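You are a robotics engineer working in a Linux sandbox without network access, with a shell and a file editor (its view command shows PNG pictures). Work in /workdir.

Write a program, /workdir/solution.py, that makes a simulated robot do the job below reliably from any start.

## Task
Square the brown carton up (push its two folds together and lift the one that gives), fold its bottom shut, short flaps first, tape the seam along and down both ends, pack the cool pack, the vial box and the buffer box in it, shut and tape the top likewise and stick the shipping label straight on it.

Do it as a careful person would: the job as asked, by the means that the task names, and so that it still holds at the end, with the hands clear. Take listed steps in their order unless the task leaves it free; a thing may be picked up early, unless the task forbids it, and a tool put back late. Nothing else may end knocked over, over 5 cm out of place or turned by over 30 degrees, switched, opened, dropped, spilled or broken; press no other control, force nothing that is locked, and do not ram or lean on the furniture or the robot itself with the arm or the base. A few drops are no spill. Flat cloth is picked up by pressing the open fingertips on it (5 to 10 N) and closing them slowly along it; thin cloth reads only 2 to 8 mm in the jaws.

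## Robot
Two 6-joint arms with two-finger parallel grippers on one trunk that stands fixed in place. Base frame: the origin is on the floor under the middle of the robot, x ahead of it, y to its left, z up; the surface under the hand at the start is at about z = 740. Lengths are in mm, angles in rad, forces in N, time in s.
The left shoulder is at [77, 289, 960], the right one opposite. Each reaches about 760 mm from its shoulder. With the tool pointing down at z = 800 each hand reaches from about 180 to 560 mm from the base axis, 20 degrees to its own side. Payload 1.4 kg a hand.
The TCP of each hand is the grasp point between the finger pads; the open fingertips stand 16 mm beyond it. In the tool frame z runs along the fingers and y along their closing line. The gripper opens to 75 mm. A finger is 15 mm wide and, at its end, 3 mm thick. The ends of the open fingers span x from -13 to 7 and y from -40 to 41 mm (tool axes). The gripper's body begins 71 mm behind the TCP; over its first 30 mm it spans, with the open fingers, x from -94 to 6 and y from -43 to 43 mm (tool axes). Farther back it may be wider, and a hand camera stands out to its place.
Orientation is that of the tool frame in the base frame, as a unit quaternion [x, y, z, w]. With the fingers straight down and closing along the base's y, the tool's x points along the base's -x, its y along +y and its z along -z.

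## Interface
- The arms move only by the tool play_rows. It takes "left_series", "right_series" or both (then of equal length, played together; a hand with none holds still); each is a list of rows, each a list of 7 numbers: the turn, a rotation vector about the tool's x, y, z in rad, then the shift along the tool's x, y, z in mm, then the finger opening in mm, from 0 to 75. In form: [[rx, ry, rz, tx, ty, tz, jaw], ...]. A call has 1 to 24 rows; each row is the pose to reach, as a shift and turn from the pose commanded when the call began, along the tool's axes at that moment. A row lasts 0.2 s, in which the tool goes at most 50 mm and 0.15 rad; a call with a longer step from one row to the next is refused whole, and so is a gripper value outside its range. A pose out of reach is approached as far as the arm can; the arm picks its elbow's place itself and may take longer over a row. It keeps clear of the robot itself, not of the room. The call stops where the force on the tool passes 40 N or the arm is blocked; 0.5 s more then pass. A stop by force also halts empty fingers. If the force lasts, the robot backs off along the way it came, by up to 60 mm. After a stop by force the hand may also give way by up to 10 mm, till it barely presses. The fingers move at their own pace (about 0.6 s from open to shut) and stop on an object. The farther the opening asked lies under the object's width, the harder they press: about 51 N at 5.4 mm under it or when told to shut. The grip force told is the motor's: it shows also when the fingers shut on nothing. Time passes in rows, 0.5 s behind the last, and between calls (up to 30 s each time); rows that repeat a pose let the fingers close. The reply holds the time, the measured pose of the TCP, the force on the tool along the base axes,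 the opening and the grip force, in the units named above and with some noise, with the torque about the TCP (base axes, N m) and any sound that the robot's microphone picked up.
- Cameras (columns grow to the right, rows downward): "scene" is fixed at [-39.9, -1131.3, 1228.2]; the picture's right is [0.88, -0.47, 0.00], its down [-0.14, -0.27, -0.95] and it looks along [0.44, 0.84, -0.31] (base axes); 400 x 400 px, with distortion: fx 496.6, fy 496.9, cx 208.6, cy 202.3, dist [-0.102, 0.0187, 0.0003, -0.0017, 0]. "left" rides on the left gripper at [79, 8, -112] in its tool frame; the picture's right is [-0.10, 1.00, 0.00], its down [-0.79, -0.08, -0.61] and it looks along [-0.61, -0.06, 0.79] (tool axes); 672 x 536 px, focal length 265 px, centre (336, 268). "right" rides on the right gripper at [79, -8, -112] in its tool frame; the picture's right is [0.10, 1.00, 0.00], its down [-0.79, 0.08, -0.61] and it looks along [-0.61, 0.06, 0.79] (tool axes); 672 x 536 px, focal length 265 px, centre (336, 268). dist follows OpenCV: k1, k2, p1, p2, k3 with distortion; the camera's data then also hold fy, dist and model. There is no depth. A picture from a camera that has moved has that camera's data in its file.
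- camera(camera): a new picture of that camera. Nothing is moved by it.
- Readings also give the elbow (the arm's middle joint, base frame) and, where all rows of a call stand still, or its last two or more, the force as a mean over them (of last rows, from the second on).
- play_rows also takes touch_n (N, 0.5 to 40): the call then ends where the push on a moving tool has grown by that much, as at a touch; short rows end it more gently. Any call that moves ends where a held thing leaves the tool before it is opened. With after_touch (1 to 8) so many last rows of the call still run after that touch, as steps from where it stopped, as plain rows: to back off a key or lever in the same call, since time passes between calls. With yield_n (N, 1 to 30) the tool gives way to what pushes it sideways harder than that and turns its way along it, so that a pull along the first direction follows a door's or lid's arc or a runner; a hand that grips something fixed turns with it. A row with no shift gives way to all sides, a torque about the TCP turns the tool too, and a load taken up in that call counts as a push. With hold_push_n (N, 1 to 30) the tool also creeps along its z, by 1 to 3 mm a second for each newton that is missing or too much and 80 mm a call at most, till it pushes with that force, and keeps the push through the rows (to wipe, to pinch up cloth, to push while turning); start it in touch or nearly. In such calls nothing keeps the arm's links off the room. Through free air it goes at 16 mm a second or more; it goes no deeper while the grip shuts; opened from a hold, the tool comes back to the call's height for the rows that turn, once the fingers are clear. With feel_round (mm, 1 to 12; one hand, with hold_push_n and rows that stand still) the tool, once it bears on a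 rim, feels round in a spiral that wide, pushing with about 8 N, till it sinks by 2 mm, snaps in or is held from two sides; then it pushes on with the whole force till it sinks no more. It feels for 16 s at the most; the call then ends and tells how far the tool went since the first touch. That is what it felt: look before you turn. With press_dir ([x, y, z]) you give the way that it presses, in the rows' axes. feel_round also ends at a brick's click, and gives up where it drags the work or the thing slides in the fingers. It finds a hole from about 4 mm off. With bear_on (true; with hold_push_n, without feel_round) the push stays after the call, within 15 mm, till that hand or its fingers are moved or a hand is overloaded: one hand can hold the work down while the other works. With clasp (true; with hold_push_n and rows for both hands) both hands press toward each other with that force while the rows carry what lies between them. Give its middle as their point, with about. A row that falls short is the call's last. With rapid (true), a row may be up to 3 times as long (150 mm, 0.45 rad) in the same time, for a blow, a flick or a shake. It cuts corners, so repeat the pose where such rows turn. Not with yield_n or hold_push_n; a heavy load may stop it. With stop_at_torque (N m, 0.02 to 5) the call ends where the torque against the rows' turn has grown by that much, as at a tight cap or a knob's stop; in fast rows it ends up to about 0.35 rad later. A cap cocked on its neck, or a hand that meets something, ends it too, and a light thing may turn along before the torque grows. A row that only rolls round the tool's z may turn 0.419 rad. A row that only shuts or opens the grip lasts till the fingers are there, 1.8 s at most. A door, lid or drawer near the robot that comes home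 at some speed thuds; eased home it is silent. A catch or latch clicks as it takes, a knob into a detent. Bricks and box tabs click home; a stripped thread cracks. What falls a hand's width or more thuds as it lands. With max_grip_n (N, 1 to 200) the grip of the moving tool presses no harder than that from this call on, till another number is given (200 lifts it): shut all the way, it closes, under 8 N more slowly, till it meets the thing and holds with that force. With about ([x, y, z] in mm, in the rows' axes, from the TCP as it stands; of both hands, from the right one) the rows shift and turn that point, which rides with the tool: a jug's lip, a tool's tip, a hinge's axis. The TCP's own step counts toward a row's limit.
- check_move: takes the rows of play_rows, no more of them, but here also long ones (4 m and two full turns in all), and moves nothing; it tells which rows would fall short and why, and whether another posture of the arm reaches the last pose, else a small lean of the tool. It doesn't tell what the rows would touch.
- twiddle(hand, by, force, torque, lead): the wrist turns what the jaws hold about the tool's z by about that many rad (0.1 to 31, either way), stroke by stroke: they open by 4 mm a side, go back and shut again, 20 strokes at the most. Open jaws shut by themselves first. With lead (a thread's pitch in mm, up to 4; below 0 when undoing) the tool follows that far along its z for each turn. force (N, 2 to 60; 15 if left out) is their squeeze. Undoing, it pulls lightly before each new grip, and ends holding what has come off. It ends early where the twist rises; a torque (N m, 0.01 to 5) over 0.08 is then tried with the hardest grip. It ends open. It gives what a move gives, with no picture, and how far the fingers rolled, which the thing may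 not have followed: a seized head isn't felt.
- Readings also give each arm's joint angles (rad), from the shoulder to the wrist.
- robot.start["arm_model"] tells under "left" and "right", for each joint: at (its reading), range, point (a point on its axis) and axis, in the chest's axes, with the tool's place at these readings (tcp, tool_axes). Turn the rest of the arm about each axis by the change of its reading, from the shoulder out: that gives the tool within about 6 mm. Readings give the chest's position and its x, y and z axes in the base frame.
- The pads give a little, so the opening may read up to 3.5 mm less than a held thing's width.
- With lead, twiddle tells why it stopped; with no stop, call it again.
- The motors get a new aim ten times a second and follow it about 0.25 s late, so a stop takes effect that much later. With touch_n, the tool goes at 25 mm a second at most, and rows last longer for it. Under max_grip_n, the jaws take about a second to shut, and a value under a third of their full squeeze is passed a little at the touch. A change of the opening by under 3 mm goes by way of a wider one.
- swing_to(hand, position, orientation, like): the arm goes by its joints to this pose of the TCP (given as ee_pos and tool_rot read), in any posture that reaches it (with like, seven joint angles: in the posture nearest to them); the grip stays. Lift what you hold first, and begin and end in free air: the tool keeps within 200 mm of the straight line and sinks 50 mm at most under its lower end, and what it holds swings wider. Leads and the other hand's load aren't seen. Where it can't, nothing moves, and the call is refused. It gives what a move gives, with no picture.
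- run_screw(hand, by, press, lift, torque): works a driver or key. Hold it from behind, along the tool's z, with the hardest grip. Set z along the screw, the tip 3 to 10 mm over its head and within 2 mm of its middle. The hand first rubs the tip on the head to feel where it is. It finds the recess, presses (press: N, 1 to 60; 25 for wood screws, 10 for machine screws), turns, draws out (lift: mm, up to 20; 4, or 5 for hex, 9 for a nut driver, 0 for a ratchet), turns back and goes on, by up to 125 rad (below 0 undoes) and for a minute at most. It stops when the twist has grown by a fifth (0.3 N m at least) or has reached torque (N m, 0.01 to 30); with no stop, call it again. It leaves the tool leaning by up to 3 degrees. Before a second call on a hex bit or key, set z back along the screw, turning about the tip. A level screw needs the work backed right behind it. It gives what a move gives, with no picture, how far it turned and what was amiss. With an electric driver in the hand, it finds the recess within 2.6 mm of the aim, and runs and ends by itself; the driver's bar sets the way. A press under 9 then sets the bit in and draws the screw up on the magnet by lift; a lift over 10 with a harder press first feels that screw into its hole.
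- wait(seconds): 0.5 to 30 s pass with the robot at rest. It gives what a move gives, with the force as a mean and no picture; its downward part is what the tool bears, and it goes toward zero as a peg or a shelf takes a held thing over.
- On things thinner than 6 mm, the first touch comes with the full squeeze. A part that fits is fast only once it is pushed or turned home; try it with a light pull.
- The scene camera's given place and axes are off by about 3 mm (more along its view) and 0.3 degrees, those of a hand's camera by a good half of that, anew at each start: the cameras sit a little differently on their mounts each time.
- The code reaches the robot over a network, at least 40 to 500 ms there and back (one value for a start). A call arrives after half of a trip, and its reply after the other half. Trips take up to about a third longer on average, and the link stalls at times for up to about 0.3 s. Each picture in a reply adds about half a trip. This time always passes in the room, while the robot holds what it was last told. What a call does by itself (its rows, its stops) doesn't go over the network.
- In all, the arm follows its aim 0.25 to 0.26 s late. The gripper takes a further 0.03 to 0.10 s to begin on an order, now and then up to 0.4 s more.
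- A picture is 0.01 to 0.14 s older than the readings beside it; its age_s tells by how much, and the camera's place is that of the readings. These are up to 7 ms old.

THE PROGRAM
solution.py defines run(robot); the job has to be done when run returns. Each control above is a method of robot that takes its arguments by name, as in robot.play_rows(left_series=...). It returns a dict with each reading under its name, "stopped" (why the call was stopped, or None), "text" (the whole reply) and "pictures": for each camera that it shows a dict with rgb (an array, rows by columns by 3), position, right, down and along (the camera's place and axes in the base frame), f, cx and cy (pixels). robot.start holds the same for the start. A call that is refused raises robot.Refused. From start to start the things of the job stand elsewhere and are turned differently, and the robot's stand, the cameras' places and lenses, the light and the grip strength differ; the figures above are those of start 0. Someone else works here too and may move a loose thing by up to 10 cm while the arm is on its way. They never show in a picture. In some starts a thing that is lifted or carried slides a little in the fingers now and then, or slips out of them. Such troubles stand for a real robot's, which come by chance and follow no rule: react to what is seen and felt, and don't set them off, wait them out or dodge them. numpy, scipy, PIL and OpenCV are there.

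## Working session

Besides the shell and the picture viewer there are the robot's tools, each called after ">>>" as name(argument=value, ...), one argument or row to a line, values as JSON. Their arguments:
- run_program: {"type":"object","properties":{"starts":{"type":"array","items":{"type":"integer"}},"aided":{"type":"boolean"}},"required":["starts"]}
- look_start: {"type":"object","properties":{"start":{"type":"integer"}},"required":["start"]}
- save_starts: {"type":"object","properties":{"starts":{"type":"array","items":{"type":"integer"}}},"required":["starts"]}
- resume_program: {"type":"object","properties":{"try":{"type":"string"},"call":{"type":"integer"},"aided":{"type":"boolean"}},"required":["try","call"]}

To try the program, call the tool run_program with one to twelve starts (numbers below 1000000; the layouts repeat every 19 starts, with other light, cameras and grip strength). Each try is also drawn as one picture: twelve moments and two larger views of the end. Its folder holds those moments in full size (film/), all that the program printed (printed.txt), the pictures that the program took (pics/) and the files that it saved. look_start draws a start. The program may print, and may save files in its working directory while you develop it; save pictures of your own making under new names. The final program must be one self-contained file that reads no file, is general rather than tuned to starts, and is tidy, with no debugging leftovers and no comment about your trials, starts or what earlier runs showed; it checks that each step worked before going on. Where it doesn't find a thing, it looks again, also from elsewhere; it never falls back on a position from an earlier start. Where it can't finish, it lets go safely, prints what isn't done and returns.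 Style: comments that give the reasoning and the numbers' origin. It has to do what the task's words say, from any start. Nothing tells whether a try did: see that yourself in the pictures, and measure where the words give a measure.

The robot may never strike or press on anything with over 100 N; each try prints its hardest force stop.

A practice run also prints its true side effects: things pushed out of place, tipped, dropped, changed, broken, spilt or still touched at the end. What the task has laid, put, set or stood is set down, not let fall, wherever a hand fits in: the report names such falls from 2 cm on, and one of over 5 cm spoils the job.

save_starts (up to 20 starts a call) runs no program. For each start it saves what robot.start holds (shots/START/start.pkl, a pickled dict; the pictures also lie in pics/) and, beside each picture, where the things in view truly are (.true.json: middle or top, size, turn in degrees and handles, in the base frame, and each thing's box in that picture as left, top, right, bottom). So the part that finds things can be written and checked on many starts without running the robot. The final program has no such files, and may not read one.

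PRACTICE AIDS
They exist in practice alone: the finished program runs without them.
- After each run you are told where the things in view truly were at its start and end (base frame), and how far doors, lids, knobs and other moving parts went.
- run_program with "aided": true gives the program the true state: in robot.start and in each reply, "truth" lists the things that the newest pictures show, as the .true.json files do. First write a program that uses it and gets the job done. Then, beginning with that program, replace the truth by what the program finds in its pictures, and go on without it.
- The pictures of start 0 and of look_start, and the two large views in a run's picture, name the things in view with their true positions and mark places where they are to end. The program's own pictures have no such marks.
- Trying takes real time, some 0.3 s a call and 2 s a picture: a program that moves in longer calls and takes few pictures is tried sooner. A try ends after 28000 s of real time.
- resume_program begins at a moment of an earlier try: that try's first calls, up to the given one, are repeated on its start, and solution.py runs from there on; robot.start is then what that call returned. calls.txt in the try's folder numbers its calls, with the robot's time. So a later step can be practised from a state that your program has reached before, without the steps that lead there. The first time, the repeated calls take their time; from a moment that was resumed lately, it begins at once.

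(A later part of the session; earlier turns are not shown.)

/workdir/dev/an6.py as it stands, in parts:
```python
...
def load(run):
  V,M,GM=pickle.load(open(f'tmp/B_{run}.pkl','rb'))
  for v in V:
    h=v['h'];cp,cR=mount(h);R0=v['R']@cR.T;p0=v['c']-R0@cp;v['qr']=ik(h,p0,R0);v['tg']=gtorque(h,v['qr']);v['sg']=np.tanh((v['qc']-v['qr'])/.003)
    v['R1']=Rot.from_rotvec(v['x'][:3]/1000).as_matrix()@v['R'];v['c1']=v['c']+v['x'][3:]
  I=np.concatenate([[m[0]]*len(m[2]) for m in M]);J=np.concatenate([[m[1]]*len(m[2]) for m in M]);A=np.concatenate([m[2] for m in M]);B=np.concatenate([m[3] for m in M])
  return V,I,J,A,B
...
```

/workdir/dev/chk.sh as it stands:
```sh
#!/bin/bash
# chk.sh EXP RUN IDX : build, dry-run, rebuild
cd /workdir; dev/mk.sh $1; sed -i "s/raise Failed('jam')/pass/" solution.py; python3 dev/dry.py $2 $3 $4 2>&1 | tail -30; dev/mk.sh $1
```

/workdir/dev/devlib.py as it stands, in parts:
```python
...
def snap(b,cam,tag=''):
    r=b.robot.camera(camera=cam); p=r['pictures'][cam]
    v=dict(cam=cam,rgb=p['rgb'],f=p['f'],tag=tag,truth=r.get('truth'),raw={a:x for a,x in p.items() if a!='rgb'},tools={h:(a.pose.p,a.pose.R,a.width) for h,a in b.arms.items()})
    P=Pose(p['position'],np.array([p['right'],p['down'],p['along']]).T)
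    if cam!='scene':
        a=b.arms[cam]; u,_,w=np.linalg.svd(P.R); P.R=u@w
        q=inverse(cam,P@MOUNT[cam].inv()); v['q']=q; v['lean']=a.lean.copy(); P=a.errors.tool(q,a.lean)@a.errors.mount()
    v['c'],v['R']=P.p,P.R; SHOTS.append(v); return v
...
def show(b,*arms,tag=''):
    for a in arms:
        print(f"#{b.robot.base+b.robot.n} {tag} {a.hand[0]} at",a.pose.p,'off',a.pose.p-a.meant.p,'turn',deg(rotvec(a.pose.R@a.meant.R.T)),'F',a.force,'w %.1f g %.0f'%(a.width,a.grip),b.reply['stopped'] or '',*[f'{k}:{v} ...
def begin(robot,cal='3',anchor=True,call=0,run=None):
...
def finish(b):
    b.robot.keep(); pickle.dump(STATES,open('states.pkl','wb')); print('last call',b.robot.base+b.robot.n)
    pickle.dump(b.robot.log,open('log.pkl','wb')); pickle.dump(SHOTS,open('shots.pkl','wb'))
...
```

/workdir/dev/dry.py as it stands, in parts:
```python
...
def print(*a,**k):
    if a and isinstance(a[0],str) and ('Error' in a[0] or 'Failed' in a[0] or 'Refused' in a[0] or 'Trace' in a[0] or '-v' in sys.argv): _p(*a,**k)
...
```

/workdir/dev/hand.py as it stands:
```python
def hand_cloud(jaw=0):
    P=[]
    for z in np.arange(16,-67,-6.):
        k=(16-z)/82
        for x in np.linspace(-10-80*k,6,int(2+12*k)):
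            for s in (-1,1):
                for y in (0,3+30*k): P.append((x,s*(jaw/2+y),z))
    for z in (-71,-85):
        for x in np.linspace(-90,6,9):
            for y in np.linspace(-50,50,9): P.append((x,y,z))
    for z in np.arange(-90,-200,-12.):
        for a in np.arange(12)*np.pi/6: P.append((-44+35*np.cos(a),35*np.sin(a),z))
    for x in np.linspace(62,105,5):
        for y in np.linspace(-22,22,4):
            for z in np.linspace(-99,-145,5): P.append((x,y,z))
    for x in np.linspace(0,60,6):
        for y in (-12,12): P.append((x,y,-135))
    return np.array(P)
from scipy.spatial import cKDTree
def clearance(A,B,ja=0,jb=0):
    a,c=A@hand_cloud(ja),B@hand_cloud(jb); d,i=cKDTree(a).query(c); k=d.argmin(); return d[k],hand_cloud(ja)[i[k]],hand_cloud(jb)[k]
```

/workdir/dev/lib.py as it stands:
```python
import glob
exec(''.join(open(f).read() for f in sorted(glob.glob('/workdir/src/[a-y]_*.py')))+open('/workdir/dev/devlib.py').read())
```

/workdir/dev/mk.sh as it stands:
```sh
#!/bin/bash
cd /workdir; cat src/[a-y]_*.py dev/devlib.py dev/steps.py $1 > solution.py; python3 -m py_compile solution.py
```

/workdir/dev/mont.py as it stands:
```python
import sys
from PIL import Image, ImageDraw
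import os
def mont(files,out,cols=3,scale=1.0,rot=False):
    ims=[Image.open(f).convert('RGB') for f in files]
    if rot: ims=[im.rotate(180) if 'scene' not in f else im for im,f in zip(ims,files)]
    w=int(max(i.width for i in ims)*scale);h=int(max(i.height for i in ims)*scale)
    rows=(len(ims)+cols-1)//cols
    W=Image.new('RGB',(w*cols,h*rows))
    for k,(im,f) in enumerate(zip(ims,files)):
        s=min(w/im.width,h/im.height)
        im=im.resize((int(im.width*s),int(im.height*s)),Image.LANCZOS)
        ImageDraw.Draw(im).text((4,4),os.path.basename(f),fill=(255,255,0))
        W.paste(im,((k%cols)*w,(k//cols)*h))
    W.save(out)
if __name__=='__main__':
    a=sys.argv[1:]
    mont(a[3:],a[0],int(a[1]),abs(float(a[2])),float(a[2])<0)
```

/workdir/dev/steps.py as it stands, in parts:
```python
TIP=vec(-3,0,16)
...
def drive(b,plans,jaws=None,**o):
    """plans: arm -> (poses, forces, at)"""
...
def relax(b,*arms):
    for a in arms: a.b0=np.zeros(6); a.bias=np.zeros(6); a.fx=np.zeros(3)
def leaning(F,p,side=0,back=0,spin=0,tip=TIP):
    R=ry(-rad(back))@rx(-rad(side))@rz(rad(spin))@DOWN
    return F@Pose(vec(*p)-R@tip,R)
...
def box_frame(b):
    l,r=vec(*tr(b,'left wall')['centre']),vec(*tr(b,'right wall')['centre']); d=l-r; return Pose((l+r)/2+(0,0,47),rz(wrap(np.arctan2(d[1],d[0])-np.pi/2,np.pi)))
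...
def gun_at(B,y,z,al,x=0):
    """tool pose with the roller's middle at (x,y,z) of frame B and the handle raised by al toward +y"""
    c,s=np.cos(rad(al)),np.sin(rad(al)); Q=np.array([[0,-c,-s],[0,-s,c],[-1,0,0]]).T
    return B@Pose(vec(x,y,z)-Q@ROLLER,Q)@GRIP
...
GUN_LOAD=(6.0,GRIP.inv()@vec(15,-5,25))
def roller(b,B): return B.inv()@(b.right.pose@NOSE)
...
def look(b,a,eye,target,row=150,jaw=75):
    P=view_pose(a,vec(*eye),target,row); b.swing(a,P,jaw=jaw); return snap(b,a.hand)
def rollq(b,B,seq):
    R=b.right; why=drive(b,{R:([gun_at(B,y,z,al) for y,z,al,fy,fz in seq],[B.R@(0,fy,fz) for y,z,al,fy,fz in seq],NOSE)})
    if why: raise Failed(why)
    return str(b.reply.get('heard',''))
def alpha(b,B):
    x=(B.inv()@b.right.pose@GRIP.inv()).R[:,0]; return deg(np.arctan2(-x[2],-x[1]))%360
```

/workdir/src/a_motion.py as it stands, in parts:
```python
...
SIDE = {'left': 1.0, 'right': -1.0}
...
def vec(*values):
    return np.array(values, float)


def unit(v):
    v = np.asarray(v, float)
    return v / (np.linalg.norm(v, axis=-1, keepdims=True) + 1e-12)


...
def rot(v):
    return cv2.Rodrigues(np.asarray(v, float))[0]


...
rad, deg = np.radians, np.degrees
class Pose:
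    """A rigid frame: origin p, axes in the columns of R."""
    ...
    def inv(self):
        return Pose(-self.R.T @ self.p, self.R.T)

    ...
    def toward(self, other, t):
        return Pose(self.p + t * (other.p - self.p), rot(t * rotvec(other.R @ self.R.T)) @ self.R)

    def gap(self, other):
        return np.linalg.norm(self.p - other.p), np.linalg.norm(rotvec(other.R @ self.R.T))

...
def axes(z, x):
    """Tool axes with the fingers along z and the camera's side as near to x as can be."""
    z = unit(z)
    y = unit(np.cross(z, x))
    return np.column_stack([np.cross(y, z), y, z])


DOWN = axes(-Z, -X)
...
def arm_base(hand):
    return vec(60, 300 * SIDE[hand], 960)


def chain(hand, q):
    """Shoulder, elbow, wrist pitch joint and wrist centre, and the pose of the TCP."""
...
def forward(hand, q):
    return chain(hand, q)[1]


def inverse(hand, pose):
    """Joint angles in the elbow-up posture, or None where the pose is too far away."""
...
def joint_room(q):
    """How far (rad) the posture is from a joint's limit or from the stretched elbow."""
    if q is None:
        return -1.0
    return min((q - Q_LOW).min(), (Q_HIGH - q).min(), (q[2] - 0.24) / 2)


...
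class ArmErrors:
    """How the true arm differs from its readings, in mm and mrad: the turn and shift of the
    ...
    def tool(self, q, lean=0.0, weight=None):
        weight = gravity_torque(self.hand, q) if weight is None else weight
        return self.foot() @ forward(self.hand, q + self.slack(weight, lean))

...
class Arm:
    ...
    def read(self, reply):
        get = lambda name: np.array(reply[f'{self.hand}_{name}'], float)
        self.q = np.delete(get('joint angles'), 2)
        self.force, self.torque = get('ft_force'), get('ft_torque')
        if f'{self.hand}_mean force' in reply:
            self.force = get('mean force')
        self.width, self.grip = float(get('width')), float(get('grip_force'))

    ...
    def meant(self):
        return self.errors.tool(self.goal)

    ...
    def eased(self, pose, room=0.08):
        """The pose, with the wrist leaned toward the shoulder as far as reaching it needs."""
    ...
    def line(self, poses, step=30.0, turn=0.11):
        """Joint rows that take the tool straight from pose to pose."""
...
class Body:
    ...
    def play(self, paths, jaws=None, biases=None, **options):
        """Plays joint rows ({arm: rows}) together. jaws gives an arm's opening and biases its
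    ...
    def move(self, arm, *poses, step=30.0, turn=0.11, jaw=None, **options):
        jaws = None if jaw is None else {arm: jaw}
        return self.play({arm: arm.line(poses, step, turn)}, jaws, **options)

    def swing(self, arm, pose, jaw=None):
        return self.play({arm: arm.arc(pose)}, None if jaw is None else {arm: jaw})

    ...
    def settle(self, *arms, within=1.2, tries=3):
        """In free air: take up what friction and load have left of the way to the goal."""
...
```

>>> resume_program(
  try="051_start7",
  call=197,
  aided=true,
)

```text
start 7: the program ran to its end; ended at 478 s after 56 calls; force stops 0; side effects: sh gun is still touched; picture: runs/052_start7/film.png
truly, at the start (base frame, mm): brown carton middle [415.0, 75.0, 742.0], turned -90.0 degrees; cool pack middle [554.0, 380.0, 752.0], turned 157.0 degrees; brown carton inside top [370.0, 75.0, 818.0], turned -90.0 degrees; vial box middle [370.0, 260.0, 760.0], turned -2.0 degrees; buffer box middle [502.0, 255.0, 758.0], turned -47.0 degrees; shipping label middle [600.0, -225.0, 815.0], turned -90.0 degrees; brown carton back bottom flap middle [326.0, -75.0, 751.0], turned to 0.0 degrees (shut 90.0, open 0.0); brown carton left bottom flap middle [330.0, 110.0, 748.0], turned to 0.0 degrees (shut 90.0, open 0.0); brown carton back wall middle [415.0, -75.0, 751.0], turned to 178.0 degrees (shut 90.0, open 0.0); brown carton front bottom flap middle [326.0, 75.0, 742.0], turned to 0.0 degrees (shut 90.0, open 0.0); brown carton left wall middle [415.0, 110.0, 748.0], turned to 2.0 degrees (shut 90.0, open 0.0); brown carton back top flap middle [504.0, -75.0, 751.0], turned to 0.0 degrees (shut 90.0, open 0.0); brown carton left top flap middle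 [500.0, 110.0, 748.0], turned to 0.0 degrees (shut 90.0, open 0.0); brown carton front top flap middle [504.0, 75.0, 742.0], turned to 0.0 degrees (shut 90.0, open 0.0); red tape gun middle [439.0, -351.0, 769.0], turned 10.0 degrees; label feeder middle [626.0, -225.0, 777.0], turned -90.0 degrees
truly, at the end (base frame, mm): brown carton middle [363.0, 241.0, 866.0], turned -105.0 degrees; cool pack middle [554.0, 380.0, 752.0], turned 157.0 degrees; brown carton inside top [437.0, 221.0, 911.0], turned -105.0 degrees; vial box middle [300.0, 448.0, 760.0], turned 0.0 degrees; buffer box middle [429.0, 452.0, 758.0], turned 1.0 degrees; shipping label middle [600.0, -225.0, 815.0], turned -90.0 degrees; red tape gun middle [385.0, -378.0, 1138.0], turned 82.0 degrees; brown carton front bottom flap middle [400.0, 231.0, 917.0], turned to 90.3 degrees (shut 90.0, open 0.0); brown carton back bottom flap middle [474.0, 210.0, 917.0], turned to 90.1 degrees (shut 90.0, open 0.0); brown carton left bottom flap middle [455.0, 292.0, 913.0], turned to 90.0 degrees (shut 90.0, open 0.0); brown carton front top flap middle [363.0, 241.0, 778.0], turned to 0.6 degrees (shut 90.0, open 0.0); brown carton left wall middle [465.0, 329.0, 866.0], turned to 89.2 degrees (shut 90.0, open 0.0); brown carton left top flap middle [465.0, 329.0, 782.0], turned to 0.0 degrees (shut 90.0, open 0.0)
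truly, parts that move: brown carton back bottom flap turns from 90 (shut) to 0 (open) degrees: 0 at the start, 0 to 90.2 on the way, 90.1 at the end; brown carton left bottom flap turns from 90 (shut) to 0 (open) degrees: 0 at the start, 0 to 92.3 on the way, 90 at the end; brown carton back wall turns from 90 (shut) to 0 (open) degrees: 178 at the start, 90.7 to 178 on the way, 90.8 at the end; brown carton front bottom flap turns from 90 (shut) to 0 (open) degrees: 0 at the start, 0 to 90.4 on the way, 90.3 at the end; brown carton left wall turns from 90 (shut) to 0 (open) degrees: 2 at the start, 2 to 89.3 on the way, 89.2 at the end; brown carton back top flap turns from 90 (shut) to 0 (open) degrees: 0 at the start, 0 to 1.2 on the way, 1.2 at the end; brown carton left top flap turns from 90 (shut) to 0 (open) degrees: 0 at the start, 0 to 0 on the way, 0 at the end; brown carton front top flap turns from 90 (shut) to 0 (open) degrees: 0 at the start, -0.7 to 0.7 on the way, 0.6 at the end
al 12 f 2  [ -4.5 -75.4   8.1] [-0.5 -6.3 -1.5]
al 12 f 4  [ -4.7 -54.2   1.9] [-0.8 -5.9 -0.7]
al 12 f 7  [ -6.9 -34.3   0.9] [ -1.8 -11.5   2.5]
turned 
 cut 108 101  |  [ -8.7 -32.6 -27.6]
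 cut 116 108  |  [ -8.9 -13.9 -33.6]
 cut 122 113  |  [ -9.4   3.3 -38.8]
 cut 128 119  |  [ -9.5  24.1 -43.8]
 cut 134 124  |  [-10.3  44.  -47.2]
 lift 
al 35 f 2  [ -0.8 -68.5   2.9] [-1.2 -5.2 -4.1]
al 35 f 4  [ -0.8 -44.   -7.6] [-3.9 -8.9 -5.1]
al 35 f 7  [ -2.9 -18.6 -21.7] [-3.2 -8.8 -3.8]
turned 
 cut 108 102  |  [-15.3 -26.5 -29.4]
 cut 116 109  |  [-17.4  -9.7 -36.3]
 cut 122 115  |  [-16.6   9.7 -40.9]
 cut 128 120  |  [-16.4  28.8 -45.5]
 cut 134 126  |  [-15.   47.3 -48.3]
 lift 
al 60 f 2  [  0.5 -69.6   3.2] [-0.2 -4.8 -5.5]
al 60 f 4  [ -2.4 -50.2  -5.7] [-1.9 -7.1 -5.9]
al 60 f 7  [ -5.3 -30.8 -15.6] [-1.8 -6.1 -5.6]
turned 
 cut 108 102  |  [-13.  -28.5 -27.9]
 cut 116 109  |  [-12.9  -9.4 -33.9]
 cut 122 114  |  [-13.2   8.4 -39. ]
 cut 128 120  |  [-12.2  29.1 -41.4]
 cut 134 125  |  [-13.9  47.8 -48.1]
 lift 
last call 253
```

```bash
cd /workdir; python3 - <<'E'
import pickle,numpy as np
log=pickle.load(open('runs/052_start7/log.pkl','rb'))
for i,d in enumerate(log[:22]):
    T={t['name']:t for t in d.get('truth') or []}
    print(197+i,d['call'][0][:4],d.get('right_ee_pos'),[ (T[k]['centre'],T[k]['yaw'],T[k]['tilt']) for k in ('brown carton',) if k in T],d.get('heard',''))
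E
python3 dev/mont.py tmp/m.png 2 -1 runs/052_start7/pics/*left.png $(ls runs/052_start7/film/* | head -3)
```

```text
197 star [369.3, -365.7, 1209.9] [([312.0, 0.0, 866.0], -90.0, 90)] 
198 play [369.3, -365.6, 1210.3] [([312.0, 0.0, 866.0], -90.0, 90)] 
199 play [369.2, -365.4, 1210.6] [([312.0, 0.0, 866.0], -90.0, 90)] 
200 play [325.5, 74.0, 1059.0] [([312.0, 0.0, 866.0], -90.0, 90)] 
201 play [323.9, 74.5, 1013.7] [([312.0, 0.0, 866.0], -90.0, 90)] 
202 play [324.0, 95.3, 1010.5] [([314.0, 32.0, 866.0], -93.0, 90)] 
203 play [325.0, 115.8, 1007.0] [([316.0, 62.0, 866.0], -95.0, 90)] 
204 play [325.3, 135.4, 1004.4] [([318.0, 81.0, 866.0], -97.0, 90)] 
205 play [323.1, -89.3, 1095.5] [([320.0, 95.0, 866.0], -98.0, 90)] 
206 play [322.2, -114.4, 1080.8] [([320.0, 95.0, 866.0], -98.0, 90)] 
207 play [322.9, -95.1, 1075.7] [([321.0, 98.0, 866.0], -98.0, 90)] 
208 play [323.2, -116.0, 1064.2] [([322.0, 107.0, 866.0], -99.0, 90)] 
209 play [322.9, -98.3, 1058.8] [([323.0, 119.0, 866.0], -101.0, 90)] 
210 play [321.8, -113.0, 1048.5] [([324.0, 126.0, 866.0], -102.0, 90)] 
211 play [321.1, -94.7, 1045.9] [([326.0, 139.0, 866.0], -104.0, 90)] 
212 play [318.7, -108.0, 1034.3] [([328.0, 148.0, 866.0], -105.0, 90)] 
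213 play [320.9, -88.8, 1030.5] [([331.0, 162.0, 866.0], -107.0, 90)] 
214 play [319.3, -101.6, 1018.5] [([333.0, 168.0, 866.0], -108.0, 90)] 
215 play [319.6, -81.7, 1015.5] [([336.0, 183.0, 866.0], -109.0, 90)] 
216 play [324.2, -44.9, 1097.6] [([349.0, 223.0, 866.0], -114.0, 90)] 
217 play [421.0, 35.6, 1125.3] [([349.0, 223.0, 866.0], -114.0, 90)] 
218 play [420.1, 35.7, 1075.8] [([349.0, 223.0, 866.0], -114.0, 90)] 
```

View /workdir/tmp/m.png

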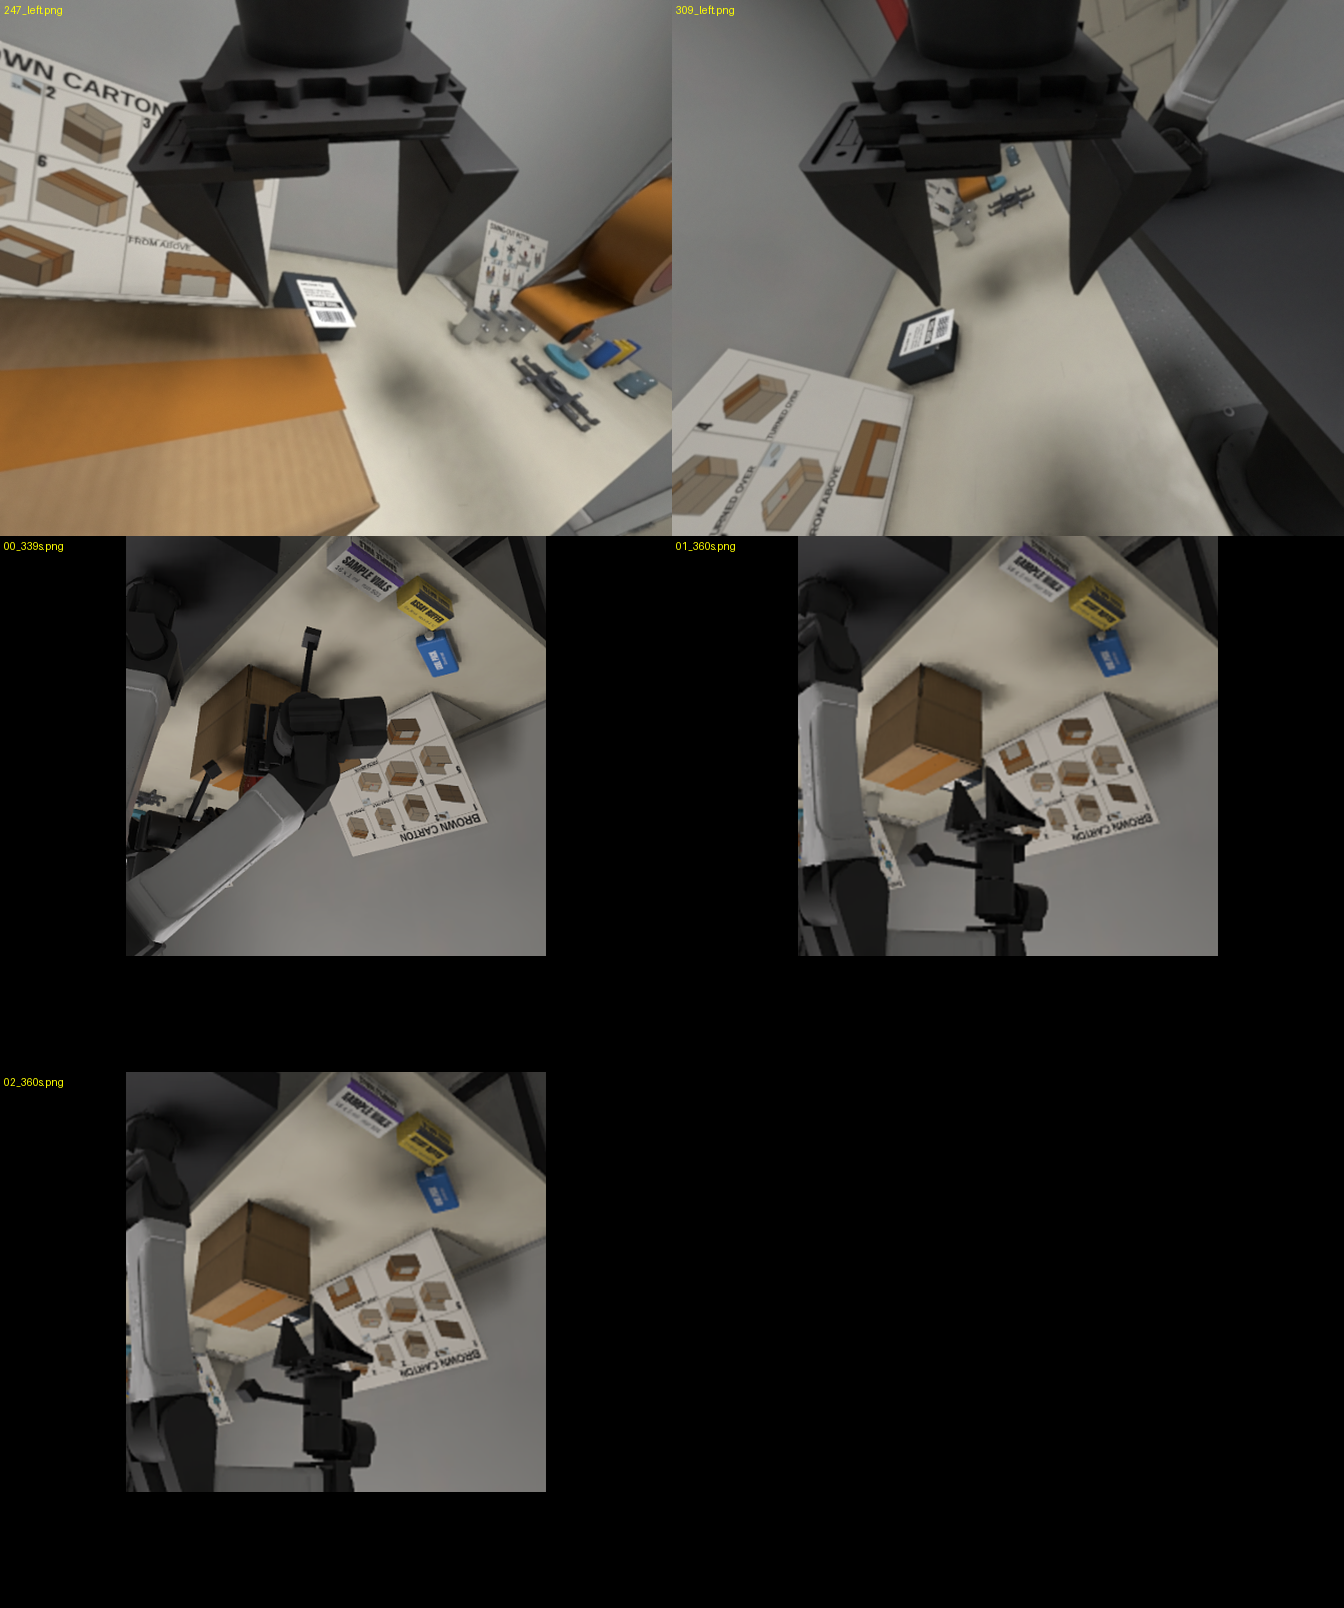

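```bash
cd /workdir; cat >> dev/steps.py <<'E'
def glide(b,P,n=None):
    R=b.right; g=R.meant.gap(P); n=n or int(max(g[0]/25,g[1]/.09))+2; return drive(b,{R:([R.meant.toward(P,t) for t in np.linspace(0,1,n)[1:]],(0,0,0),NOSE)})
E
cat > dev/e24.py <<'E'
def run(robot):
    b=begin(robot,'7',call=197,run='051_start7');L,R=b.left,b.right
    try:
        B0=Pose(*MEMO['B'])+(-4,0,0); R.load=GUN_LOAD; relax(b,L)
        P=lambda z:leaning(B0,(4,0,z),20,0)
        b.swing(L,P(50),jaw=0); b.move(L,P(12)); b.settle(L); L.b0=L.bias.copy(); drive(b,{L:([P(z) for z in (6,1,0,0,0,0,0)],[(0,0,-f) for f in (0,2,6,12,18,24,24)],TIP)}); show(b,L)
        for lane,al in ((-48,97),(0,115),(48,140)):
            B=B0+(lane,0,0); z=-88
            glide(b,gun_at(B,-170,30,al)); glide(b,gun_at(B,-145,z,al)); rollq(b,B,[(y,z,al,0,0) for y in (-138,-131,-126,-124)])
            for f in (2,4,7):
                h=rollq(b,B,[(-124,z,al,f,0)]*2+[(-124,v,al,f,0) for v in np.linspace(z+4,z+23,5)]); z+=23; print('al',al,'f',f,h,roller(b,B),R.force,box_frame(b).p)
            print(' lift',rollq(b,B,[(y,z,al,0,0) for y in (-124,-128,-135,-150)]))
        glide(b,gun_at(B0,-180,130,100)); glide(b,gun_at(B0,-330,130,100))
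        b.play({L:L.line([P(15),P(60)],10)},biases={L:np.zeros(6)}); relax(b,L)
        P=Pose((400,-150,1000),axes((0.3,.25,-1),(-.5,-1,0))); b.swing(L,L.eased(P),jaw=75); snap(b,'left')
    except Exception as e: print(repr(e))
    finish(b)
E
dev/chk.sh dev/e24.py 051_start7 10
```

```text
Failed('right unreachable [ 384.4 -253.3  981.7]')
dry ok, t=24
```

```bash
cd /workdir; cat >> dev/hand.py <<'E'
def seg(a,b,r,n=None):
    n=n or int(np.linalg.norm(b-a)/15)+2; return np.c_[np.linspace(a,b,n),np.full(n,r)]
def arm_balls(hand,q,jaw=0):
    (S,E,W4,W5),T=chain(hand,q); up=unit(E-S); side=unit(np.cross(Z,S-arm_base(hand))); fore=rot(side*(q[2]))@up; knee=W4-245*fore
    H=T@hand_cloud(jaw)
    return np.vstack([seg(arm_base(hand)-(0,0,70),arm_base(hand),50),seg(S,E,42),seg(E,knee,45),seg(knee,W4,36),seg(W4,W5,42),np.c_[H,np.full(len(H),2)]])
def gun_balls(G):
    P=[seg(vec(-143,-18,29),vec(-25,-18,29),19),seg(vec(143,-52,14),vec(143,-52,44),13),seg(vec(143,-52,3),vec(0,-20,3),8)]
    for a in np.arange(12)*np.pi/6: P.append(seg(vec(37+42*np.cos(a),8+42*np.sin(a),14),vec(37+42*np.cos(a),8+42*np.sin(a),44),13))
    P=np.vstack(P); return np.c_[G@P[:,:3],P[:,3]]
def gap(A,B):
    D=np.linalg.norm(A[:,None,:3]-B[None,:,:3],axis=2)-A[:,None,3]-B[None,:,3]; return D.min()
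def platform_gap(A):
    A=A[8:]; d=np.maximum(np.abs(A[:,:3]-(30,0,876))-(100,380,17),0); return (np.linalg.norm(d,axis=1)-A[:,3]).min()
E
cat > tmp/t.py <<'E'
exec(open('/workdir/dev/lib.py').read()); exec(open('/workdir/dev/hand.py').read()); exec(open('/workdir/dev/steps.py').read())
log=pickle.load(open('runs/048_start7/log.pkl','rb'))
for i in (3,5,7):
    d={};[d.update(x) for x in log[:i+1]]
    ql,qr=[np.delete(d[h+'_joint angles'],2) for h in SIDE]; A=arm_balls('left',ql); print(gap(A,arm_balls('right',qr,22)),gap(A,gun_balls(forward('right',qr)@GRIP.inv())))
B0=Pose((385,-1,920))
for p,side,back in (((50,70,0),20,0),((55,80,0),10,0),((55,80,0),30,0),((55,-20,0),10,0)):
  ql=inverse('left',leaning(B0,p,side,back)); A=arm_balls('left',ql); o=[]
  for y,al in ((-90,12),(-40,12),(-90,35),(-40,35),(-40,60),(-20,100),(20,135)):
    P=gun_at(B0+(-48,0,0),y,11,al); qr=inverse('right',P); o.append((round(joint_room(qr),2),round(gap(A,arm_balls('right',qr,22))),round(gap(A,gun_balls(P@GRIP.inv())))))
  print('%.2f'%joint_room(ql),*[tuple(map(float,x)) for x in o])
E
python3 tmp/t.py
```

```text
55.75445760062608 99.90582586164587
27.529068624517777 78.79119186666668
27.35458287705616 80.95228315140847
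0.34 (0.22, -1.0, -11.0) (0.2, -1.0, -7.0) (0.25, 9.0, 4.0) (0.22, -3.0, -16.0) (0.28, 54.0, 52.0) (0.46, 148.0, 98.0) (0.2, 165.0, 69.0)
0.18 (0.22, -2.0, -2.0) (0.2, 3.0, -10.0) (0.25, 1.0, -8.0) (0.22, -3.0, -15.0) (0.28, 39.0, 39.0) (0.46, 135.0, 105.0) (0.2, 160.0, 77.0)
0.46 (0.22, 6.0, -14.0) (0.2, -1.0, -15.0) (0.25, 38.0, 32.0) (0.22, 3.0, 3.0) (0.28, 89.0, 81.0) (0.46, 179.0, 109.0) (0.2, 189.0, 79.0)Traceback (most recent call last):
  File "/workdir/tmp/t.py", line 8, in <module>
    ql=inverse('left',leaning(B0,p,side,back)); A=arm_balls('left',ql); o=[]
                                                  ~~~~~~~~~^^^^^^^^^^^
  File "<string>", line 25, in arm_balls
  File "<string>", line 116, in chain
TypeError: 'NoneType' object is not subscriptable
```

```bash
cd /workdir; cat > dev/e24.py <<'E'
def run(robot):
    b=begin(robot,'7',call=197,run='051_start7');L,R=b.left,b.right
    try:
        R.load=GUN_LOAD
        b.swing(L,Pose((350,250,1030),DOWN)); b.swing(L,Pose((330,500,980),DOWN))
        def frame(lane): snap(b,'scene'); return box_frame(b)+(lane-4,0,7)
        def st(B): return f'{roller(b,B)} {alpha(b,B):.0f} {box_frame(b).p}'
        def cut(B,y,al,steps):
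            rollq(b,B,[(y,11,a,0,-6) for a in np.linspace(al,100,14)])
            for a in steps:
                h=rollq(b,B,[(y,11,a,0,-6)]*3); g=rollq(b,B,[(v,11,a,0,-6) for v in np.linspace(y+4,y+20,5)]); y+=20; print(' cut',a,h,'|',g,st(B))
                if 'snap' in h+g: break
            print(' lift',rollq(b,B,[(y,11,a,0,0)]+[(y+z/2,z,a,0,0) for z in (15,20,30,45,60)]))
        for lane,als,steps in ((-48,(8,25,45,65),(115,123,131,139)),(48,(35,55,75),(127,135,143))):
          for al in als:
            B=frame(lane); y=-55
            glide(b,gun_at(B,y,55,al)); rollq(b,B,[(y,z,al,0,0) for z in (40,25,18,14,12)])
            h=rollq(b,B,[(y,11,al,0,-f) for f in (3,6,8,8)]+[(v,11,al,0,-8) for v in np.linspace(y+4,y+28,7)]); y+=28; print('al',al,h,st(B))
            if h: cut(B,y,al,steps); break
            rollq(b,B,[(y,11,al,0,-f) for f in (4,0)]+[(y,z,al,0,0) for z in (20,40)])
        glide(b,gun_at(B,-300,110,100)); b.swing(L,Pose((350,250,1030),DOWN))
        look(b,L,(290,130,1150),(385,0,920))
    except Exception as e: print(repr(e))
    finish(b)
E
dev/chk.sh dev/e24.py 051_start7 10
```

```text
dry ok, t=76
```

>>> resume_program(
  try="051_start7",
  call=197,
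  aided=true,
)

```text
start 7: the program ran to its end; ended at 437 s after 41 calls; force stops 0; side effects: sh gun is still touched; picture: runs/053_start7/film.png
truly, at the start (base frame, mm): brown carton middle [415.0, 75.0, 742.0], turned -90.0 degrees; cool pack middle [554.0, 380.0, 752.0], turned 157.0 degrees; brown carton inside top [370.0, 75.0, 818.0], turned -90.0 degrees; vial box middle [370.0, 260.0, 760.0], turned -2.0 degrees; buffer box middle [502.0, 255.0, 758.0], turned -47.0 degrees; shipping label middle [600.0, -225.0, 815.0], turned -90.0 degrees; brown carton back bottom flap middle [326.0, -75.0, 751.0], turned to 0.0 degrees (shut 90.0, open 0.0); brown carton left bottom flap middle [330.0, 110.0, 748.0], turned to 0.0 degrees (shut 90.0, open 0.0); brown carton back wall middle [415.0, -75.0, 751.0], turned to 178.0 degrees (shut 90.0, open 0.0); brown carton front bottom flap middle [326.0, 75.0, 742.0], turned to 0.0 degrees (shut 90.0, open 0.0); brown carton left wall middle [415.0, 110.0, 748.0], turned to 2.0 degrees (shut 90.0, open 0.0); brown carton back top flap middle [504.0, -75.0, 751.0], turned to 0.0 degrees (shut 90.0, open 0.0); brown carton left top flap middle [500.0, 110.0, 748.0], turned to 0.0 degrees (shut 90.0, open 0.0); brown carton front top flap middle [504.0, 75.0, 742.0], turned to 0.0 degrees (shut 90.0, open 0.0); red tape gun middle [439.0, -351.0, 769.0], turned 10.0 degrees; label feeder middle [626.0, -225.0, 777.0], turned -90.0 degrees
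truly, at the end (base frame, mm): brown carton middle [310.0, 0.0, 866.0], turned -90.0 degrees; cool pack middle [554.0, 380.0, 752.0], turned 157.0 degrees; brown carton inside top [387.0, 0.0, 911.0], turned -90.0 degrees; vial box middle [300.0, 448.0, 760.0], turned 0.0 degrees; buffer box middle [429.0, 452.0, 758.0], turned 1.0 degrees; shipping label middle [600.0, -225.0, 815.0], turned -90.0 degrees; red tape gun middle [432.0, -379.0, 1143.0], turned 82.0 degrees; brown carton front bottom flap middle [349.0, 0.0, 917.0], turned to 90.2 degrees (shut 90.0, open 0.0); brown carton left bottom flap middle [387.0, 73.0, 913.0], turned to 89.9 degrees (shut 90.0, open 0.0); brown carton back bottom flap middle [426.0, -2.0, 917.0], turned to 90.1 degrees (shut 90.0, open 0.0); brown carton right bottom flap middle [388.0, -74.0, 913.0], turned to 90.9 degrees (shut 90.0, open 0.0); brown carton left wall middle [387.0, 111.0, 866.0], turned to 89.3 degrees (shut 90.0, open 0.0); brown carton back wall middle [464.0, -2.0, 866.0], turned to 90.7 degrees (shut 90.0, open 0.0); brown carton front top flap middle [311.0, 0.0, 778.0], turned to 0.2 degrees (shut 90.0, open 0.0); brown carton left top flap middle [387.0, 111.0, 782.0], turned to 0.0 degrees (shut 90.0, open 0.0)
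truly, parts that move: brown carton back bottom flap turns from 90 (shut) to 0 (open) degrees: 0 at the start, 0 to 90.2 on the way, 90.1 at the end; brown carton left bottom flap turns from 90 (shut) to 0 (open) degrees: 0 at the start, 0 to 92.3 on the way, 89.9 at the end; brown carton back wall turns from 90 (shut) to 0 (open) degrees: 178 at the start, 90.7 to 178 on the way, 90.7 at the end; brown carton front bottom flap turns from 90 (shut) to 0 (open) degrees: 0 at the start, 0 to 90.4 on the way, 90.2 at the end; brown carton left wall turns from 90 (shut) to 0 (open) degrees: 2 at the start, 2 to 89.3 on the way, 89.3 at the end; brown carton back top flap turns from 90 (shut) to 0 (open) degrees: 0 at the start, 0 to 0 on the way, 0 at the end; brown carton left top flap turns from 90 (shut) to 0 (open) degrees: 0 at the start, 0 to 0 on the way, 0 at the end; brown carton front top flap turns from 90 (shut) to 0 (open) degrees: 0 at the start, -0.7 to 0.7 on the way, 0.2 at the end
al 8  [ -3.5 -35.   10.6] 6 [388.  -1. 913.]
al 25  [ -3.8 -40.5  13.5] 21 [388.  -1. 913.]
al 45  [ -3.5 -48.8  17.1] 40 [387.  -1. 913.]
al 65  [  2.6 -39.7  20.1] 63 [387.  -1. 913.]
al 35  [ -4.1 -43.4  14.4] 31 [387.  -1. 913.]
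al 55  [  0.1 -41.6  18.6] 53 [387.  -1. 913.]
al 75  [  8.  -24.3  21.4] 77 [387.  -1. 913.]
last call 238
```

```bash
cd /workdir; python3 dev/mont.py tmp/m.png 2 -1.2 $(ls runs/053_start7/pics/*.png | tail -2); python3 - <<'E'
import pickle
exec(open('/workdir/dev/lib.py').read()); exec(open('/workdir/dev/steps.py').read())
x=pickle.load(open('tmp/cal_7.pkl','rb'))['right']; E=ArmErrors('right'); E.x=x
for run in ('047','049','050','051','053'):
  for i,d in enumerate(pickle.load(open(f'runs/{run}_start7/log.pkl','rb'))):
    T={t['name']:t for t in d.get('truth') or []}
    if 'right_joint angles' in d and 'red tape gun' in T and (run!='053' or i%4==0) and (run in('050','053') or i%5==0):
        t=T['red tape gun']; G=(E.tool(np.delete(d['right_joint angles'],2))@GRIP.inv()).inv(); print(run,i,G@t['centre']-(0,0,29),G@t['handles'][0]-(-93,-17,29),d['right_width'])
E
```

```text
047 0 [ 3.9 -1.4  2.1] [ 4.  -0.8  2.5] 22.0
047 5 [ 1.9 -1.5  2.2] [ 1.  -0.3  2.4] 22.0
047 15 [-1.2 -0.1  0.4] [-2.1  0.4  2.2] 22.0
049 0 [-0.9  0.1  0.5] [-1.8  0.4  2.1] 22.0
049 10 [ 2.1 -3.7  4.4] [ 1.7 -3.3  5.6] 22.0
049 15 [ 2.9 -3.5  4.1] [ 1.6 -3.8  5.2] 22.0
050 0 [ 2.2 -1.5  2. ] [ 1.6 -1.5  2.7] 22.0
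050 1 [ 2.2 -1.5  2. ] [ 1.6 -1.5  2.7] 22.0
050 3 [ 2.6 -3.   4.1] [ 1.8 -2.7  5. ] 22.0
050 5 [ 3.7 -2.4  3.7] [ 2.9 -2.5  4.5] 22.0
050 6 [ 3.2 -1.5  4.1] [ 3.4 -1.4  4.8] 22.0
050 8 [ 5.4 -0.4  3.5] [ 5.  -0.2  3.8] 22.0
050 10 [3.3 0.5 2.7] [3.1 0.9 2.7] 22.0
050 12 [3.  0.5 2.8] [2.3 0.5 3. ] 22.0
051 0 [3.  1.3 2.2] [2.4 0.8 1.9] 22.0
051 5 [10.4  1.7  1.6] [10.   1.1  2.8] 22.0
053 0 [17.1  1.3  1.2] [16.6  1.6  2.9] 22.0
053 4 [12.8 -1.4  1.3] [12.3 -1.3  3.8] 22.0
053 12 [13.9 -2.7  1.5] [14.1 -2.8  4. ] 22.0
053 16 [13.8  0.   0.8] [13.5 -1.9  3.7] 22.0
053 20 [13.  -2.4  2.7] [12.9 -2.6  5.6] 22.0
053 24 [12.3 -2.   3.7] [11.2 -2.6  6.4] 22.0
053 32 [15.7 -3.   1.1] [14.7 -2.6  4.6] 22.0
053 36 [12.1  0.7 -0.1] [10.9  1.1  3.6] 22.0
053 40 [16.6  0.6  1. ] [16.1  0.8  3.1] 22.0
```

View /workdir/tmp/m.png

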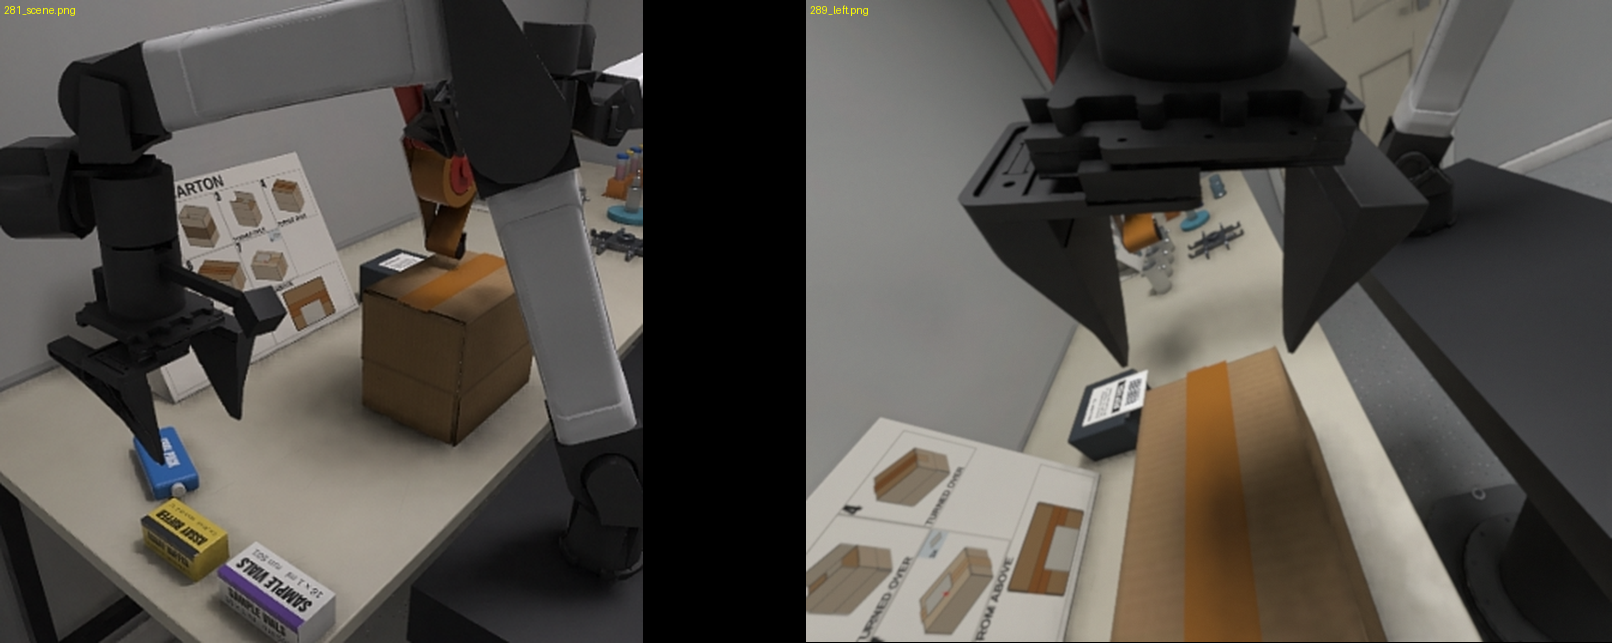

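```bash
cd /workdir; cat >> dev/steps.py <<'E'
def regrip(dx):
    global GRIP,NOSE,GUN_LOAD
    GRIP=Pose((-38-dx,-18,28),axes(-Z,X)); NOSE=GRIP.inv()@ROLLER; GUN_LOAD=(6.0,GRIP.inv()@vec(15,-5,25))
E
python3 - <<'E'
s=open('/workdir/dev/e24.py').read()
s=s.replace("R.load=GUN_LOAD","regrip(11); R.load=GUN_LOAD")
s=s.replace("((-48,(8,25,45,65),(115,123,131,139)),(48,(35,55,75),(127,135,143)))","((0,(30,65),(115,123,131,139)),(-48,(83,90,97,110),(112,120,128,136)),(48,(86,93,100,110),(124,132,140)))")
open('/workdir/dev/e24.py','w').write(s)
E
dev/chk.sh dev/e24.py 051_start7 10
```

```text
dry ok, t=99
```

>>> resume_program(
  try="051_start7",
  call=197,
  aided=true,
)

```text
start 7: the program ran to its end; ended at 471 s after 60 calls; force stops 0; side effects: sh gun is still touched; picture: runs/054_start7/film.png
truly, at the start (base frame, mm): brown carton middle [415.0, 75.0, 742.0], turned -90.0 degrees; cool pack middle [554.0, 380.0, 752.0], turned 157.0 degrees; brown carton inside top [370.0, 75.0, 818.0], turned -90.0 degrees; vial box middle [370.0, 260.0, 760.0], turned -2.0 degrees; buffer box middle [502.0, 255.0, 758.0], turned -47.0 degrees; shipping label middle [600.0, -225.0, 815.0], turned -90.0 degrees; brown carton back bottom flap middle [326.0, -75.0, 751.0], turned to 0.0 degrees (shut 90.0, open 0.0); brown carton left bottom flap middle [330.0, 110.0, 748.0], turned to 0.0 degrees (shut 90.0, open 0.0); brown carton back wall middle [415.0, -75.0, 751.0], turned to 178.0 degrees (shut 90.0, open 0.0); brown carton front bottom flap middle [326.0, 75.0, 742.0], turned to 0.0 degrees (shut 90.0, open 0.0); brown carton left wall middle [415.0, 110.0, 748.0], turned to 2.0 degrees (shut 90.0, open 0.0); brown carton back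 top flap middle [504.0, -75.0, 751.0], turned to 0.0 degrees (shut 90.0, open 0.0); brown carton left top flap middle [500.0, 110.0, 748.0], turned to 0.0 degrees (shut 90.0, open 0.0); brown carton front top flap middle [504.0, 75.0, 742.0], turned to 0.0 degrees (shut 90.0, open 0.0); red tape gun middle [439.0, -351.0, 769.0], turned 10.0 degrees; label feeder middle [626.0, -225.0, 777.0], turned -90.0 degrees
truly, at the end (base frame, mm): brown carton middle [313.0, 1.0, 866.0], turned -90.0 degrees; cool pack middle [554.0, 380.0, 752.0], turned 157.0 degrees; brown carton inside top [390.0, 1.0, 911.0], turned -90.0 degrees; vial box middle [300.0, 448.0, 760.0], turned 0.0 degrees; buffer box middle [429.0, 452.0, 758.0], turned 1.0 degrees; shipping label middle [600.0, -225.0, 815.0], turned -90.0 degrees; red tape gun middle [435.0, -380.0, 1155.0], turned 82.0 degrees; brown carton front bottom flap middle [351.0, 1.0, 917.0], turned to 90.2 degrees (shut 90.0, open 0.0); brown carton left bottom flap middle [390.0, 74.0, 913.0], turned to 89.9 degrees (shut 90.0, open 0.0); brown carton back bottom flap middle [429.0, -1.0, 917.0], turned to 89.9 degrees (shut 90.0, open 0.0); brown carton left wall middle [391.0, 112.0, 866.0], turned to 89.2 degrees (shut 90.0, open 0.0); brown carton back wall middle [467.0, -1.0, 866.0], turned to 90.8 degrees (shut 90.0, open 0.0); brown carton front top flap middle [314.0, 1.0, 778.0], turned to 0.7 degrees (shut 90.0, open 0.0); brown carton left top flap middle [391.0, 112.0, 782.0], turned to 0.0 degrees (shut 90.0, open 0.0)
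truly, parts that move: brown carton back bottom flap turns from 90 (shut) to 0 (open) degrees: 0 at the start, 0 to 90.2 on the way, 89.9 at the end; brown carton left bottom flap turns from 90 (shut) to 0 (open) degrees: 0 at the start, 0 to 92.3 on the way, 89.9 at the end; brown carton back wall turns from 90 (shut) to 0 (open) degrees: 178 at the start, 90.7 to 178 on the way, 90.8 at the end; brown carton front bottom flap turns from 90 (shut) to 0 (open) degrees: 0 at the start, 0 to 90.4 on the way, 90.2 at the end; brown carton left wall turns from 90 (shut) to 0 (open) degrees: 2 at the start, 2 to 89.3 on the way, 89.2 at the end; brown carton back top flap turns from 90 (shut) to 0 (open) degrees: 0 at the start, 0 to 0 on the way, 0 at the end; brown carton left top flap turns from 90 (shut) to 0 (open) degrees: 0 at the start, 0 to 0 on the way, 0 at the end; brown carton front top flap turns from 90 (shut) to 0 (open) degrees: 0 at the start, -3.5 to 0.7 on the way, 0.7 at the end
al 30 rip, rip [ -4.3 -38.8   9.6] 28 [388.  -1. 913.]
 cut 115  | rip [ 6.6 -8.8 11.8] 115 [388.  -1. 913.]
 cut 123  | rip [ 5.9 12.4 12.3] 124 [388.  -1. 913.]
 cut 131  |  [ 9.1 29.2 14.3] 131 [388.  -1. 913.]
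 cut 139  |  [20.3 42.7 34.6] 140 [392.   0. 913.]
 lift 
al 83  [  3.8 -29.5  11.1] 83 [390.5   0.  913. ]
al 90  [  4.4 -24.5  11.6] 91 [390.5   0.  913. ]
al 97  [  4.7 -23.8  11.6] 98 [390.5   0.  913. ]
al 110  [  7.  -24.2  11.4] 111 [390.5   0.  913. ]
al 86  [  6.3 -28.5  11.2] 86 [390.5   0.  913. ]
al 93  [  7.1 -25.6  10.9] 94 [390.5   0.  913. ]
al 100  [  7.6 -25.8  11.5] 101 [390.5   0.  913. ]
al 110  [  8.2 -26.7  11.2] 111 [390.5   0.  913. ]
last call 257
```

```bash
cd /workdir; python3 - <<'E'
import pickle
exec(open('/workdir/dev/lib.py').read()); exec(open('/workdir/dev/steps.py').read())
x=pickle.load(open('tmp/cal_7.pkl','rb'))['right']; E=ArmErrors('right'); E.x=x; regrip(11); B=Pose((385,-1,920))
for i,d in enumerate(pickle.load(open(f'runs/054_start7/log.pkl','rb'))[:24]):
    if 'right_joint angles' in d:
        P=B.inv()@E.tool(np.delete(d['right_joint angles'],2)); x=(P@GRIP.inv()).R[:,0]; print(197+i,P@NOSE,round(deg(np.arctan2(-x[2],-x[1]))),d.get('heard',''))
print([(197+i,d['heard']) for i,d in enumerate(pickle.load(open(f'runs/054_start7/log.pkl','rb'))) if 'heard' in d])
E
python3 dev/mont.py tmp/m.png 3 -1.0 $(ls runs/054_start7/pics/*.png | sed -n '3p;4p;$p')
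```

```text
197 [ -10.  -294.2   91.4] 101 
198 [ -10.  -294.2   91.4] 101 
199 [ -10.  -294.2   91.4] 101 
201 [  0.5 -57.3  53.2] 31 
202 [ -0.7 -58.3  11.5] 30 
203 [ -5.  -38.3   9.1] 28 rip, rip
204 [  3.2 -31.2  11.5] 100 rip
205 [  4.2 -28.5  11.9] 115 
206 [ 5.8 -8.3 10.9] 115 rip
207 [ 3.  -8.4 11.5] 123 
208 [ 5.  12.9 11.3] 124 rip
209 [ 3.2 12.  13.5] 131 
210 [ 8.2 29.7 13.3] 131 
211 [15.2 28.1 32. ] 140 
212 [19.5 43.2 33.6] 140 
213 [ 0.6 84.5 65.2] 140 
215 [-46.2 -55.   50.8] 83 
216 [-45.6 -52.2  13.5] 84 
217 [-43.5 -28.2  10.4] 83 
218 [-45.9 -24.8  40. ] 84 
220 [-45.1 -51.   56. ] 91 
[(203, 'rip, rip'), (204, 'rip'), (206, 'rip'), (208, 'rip'), (235, 'snap')]
```

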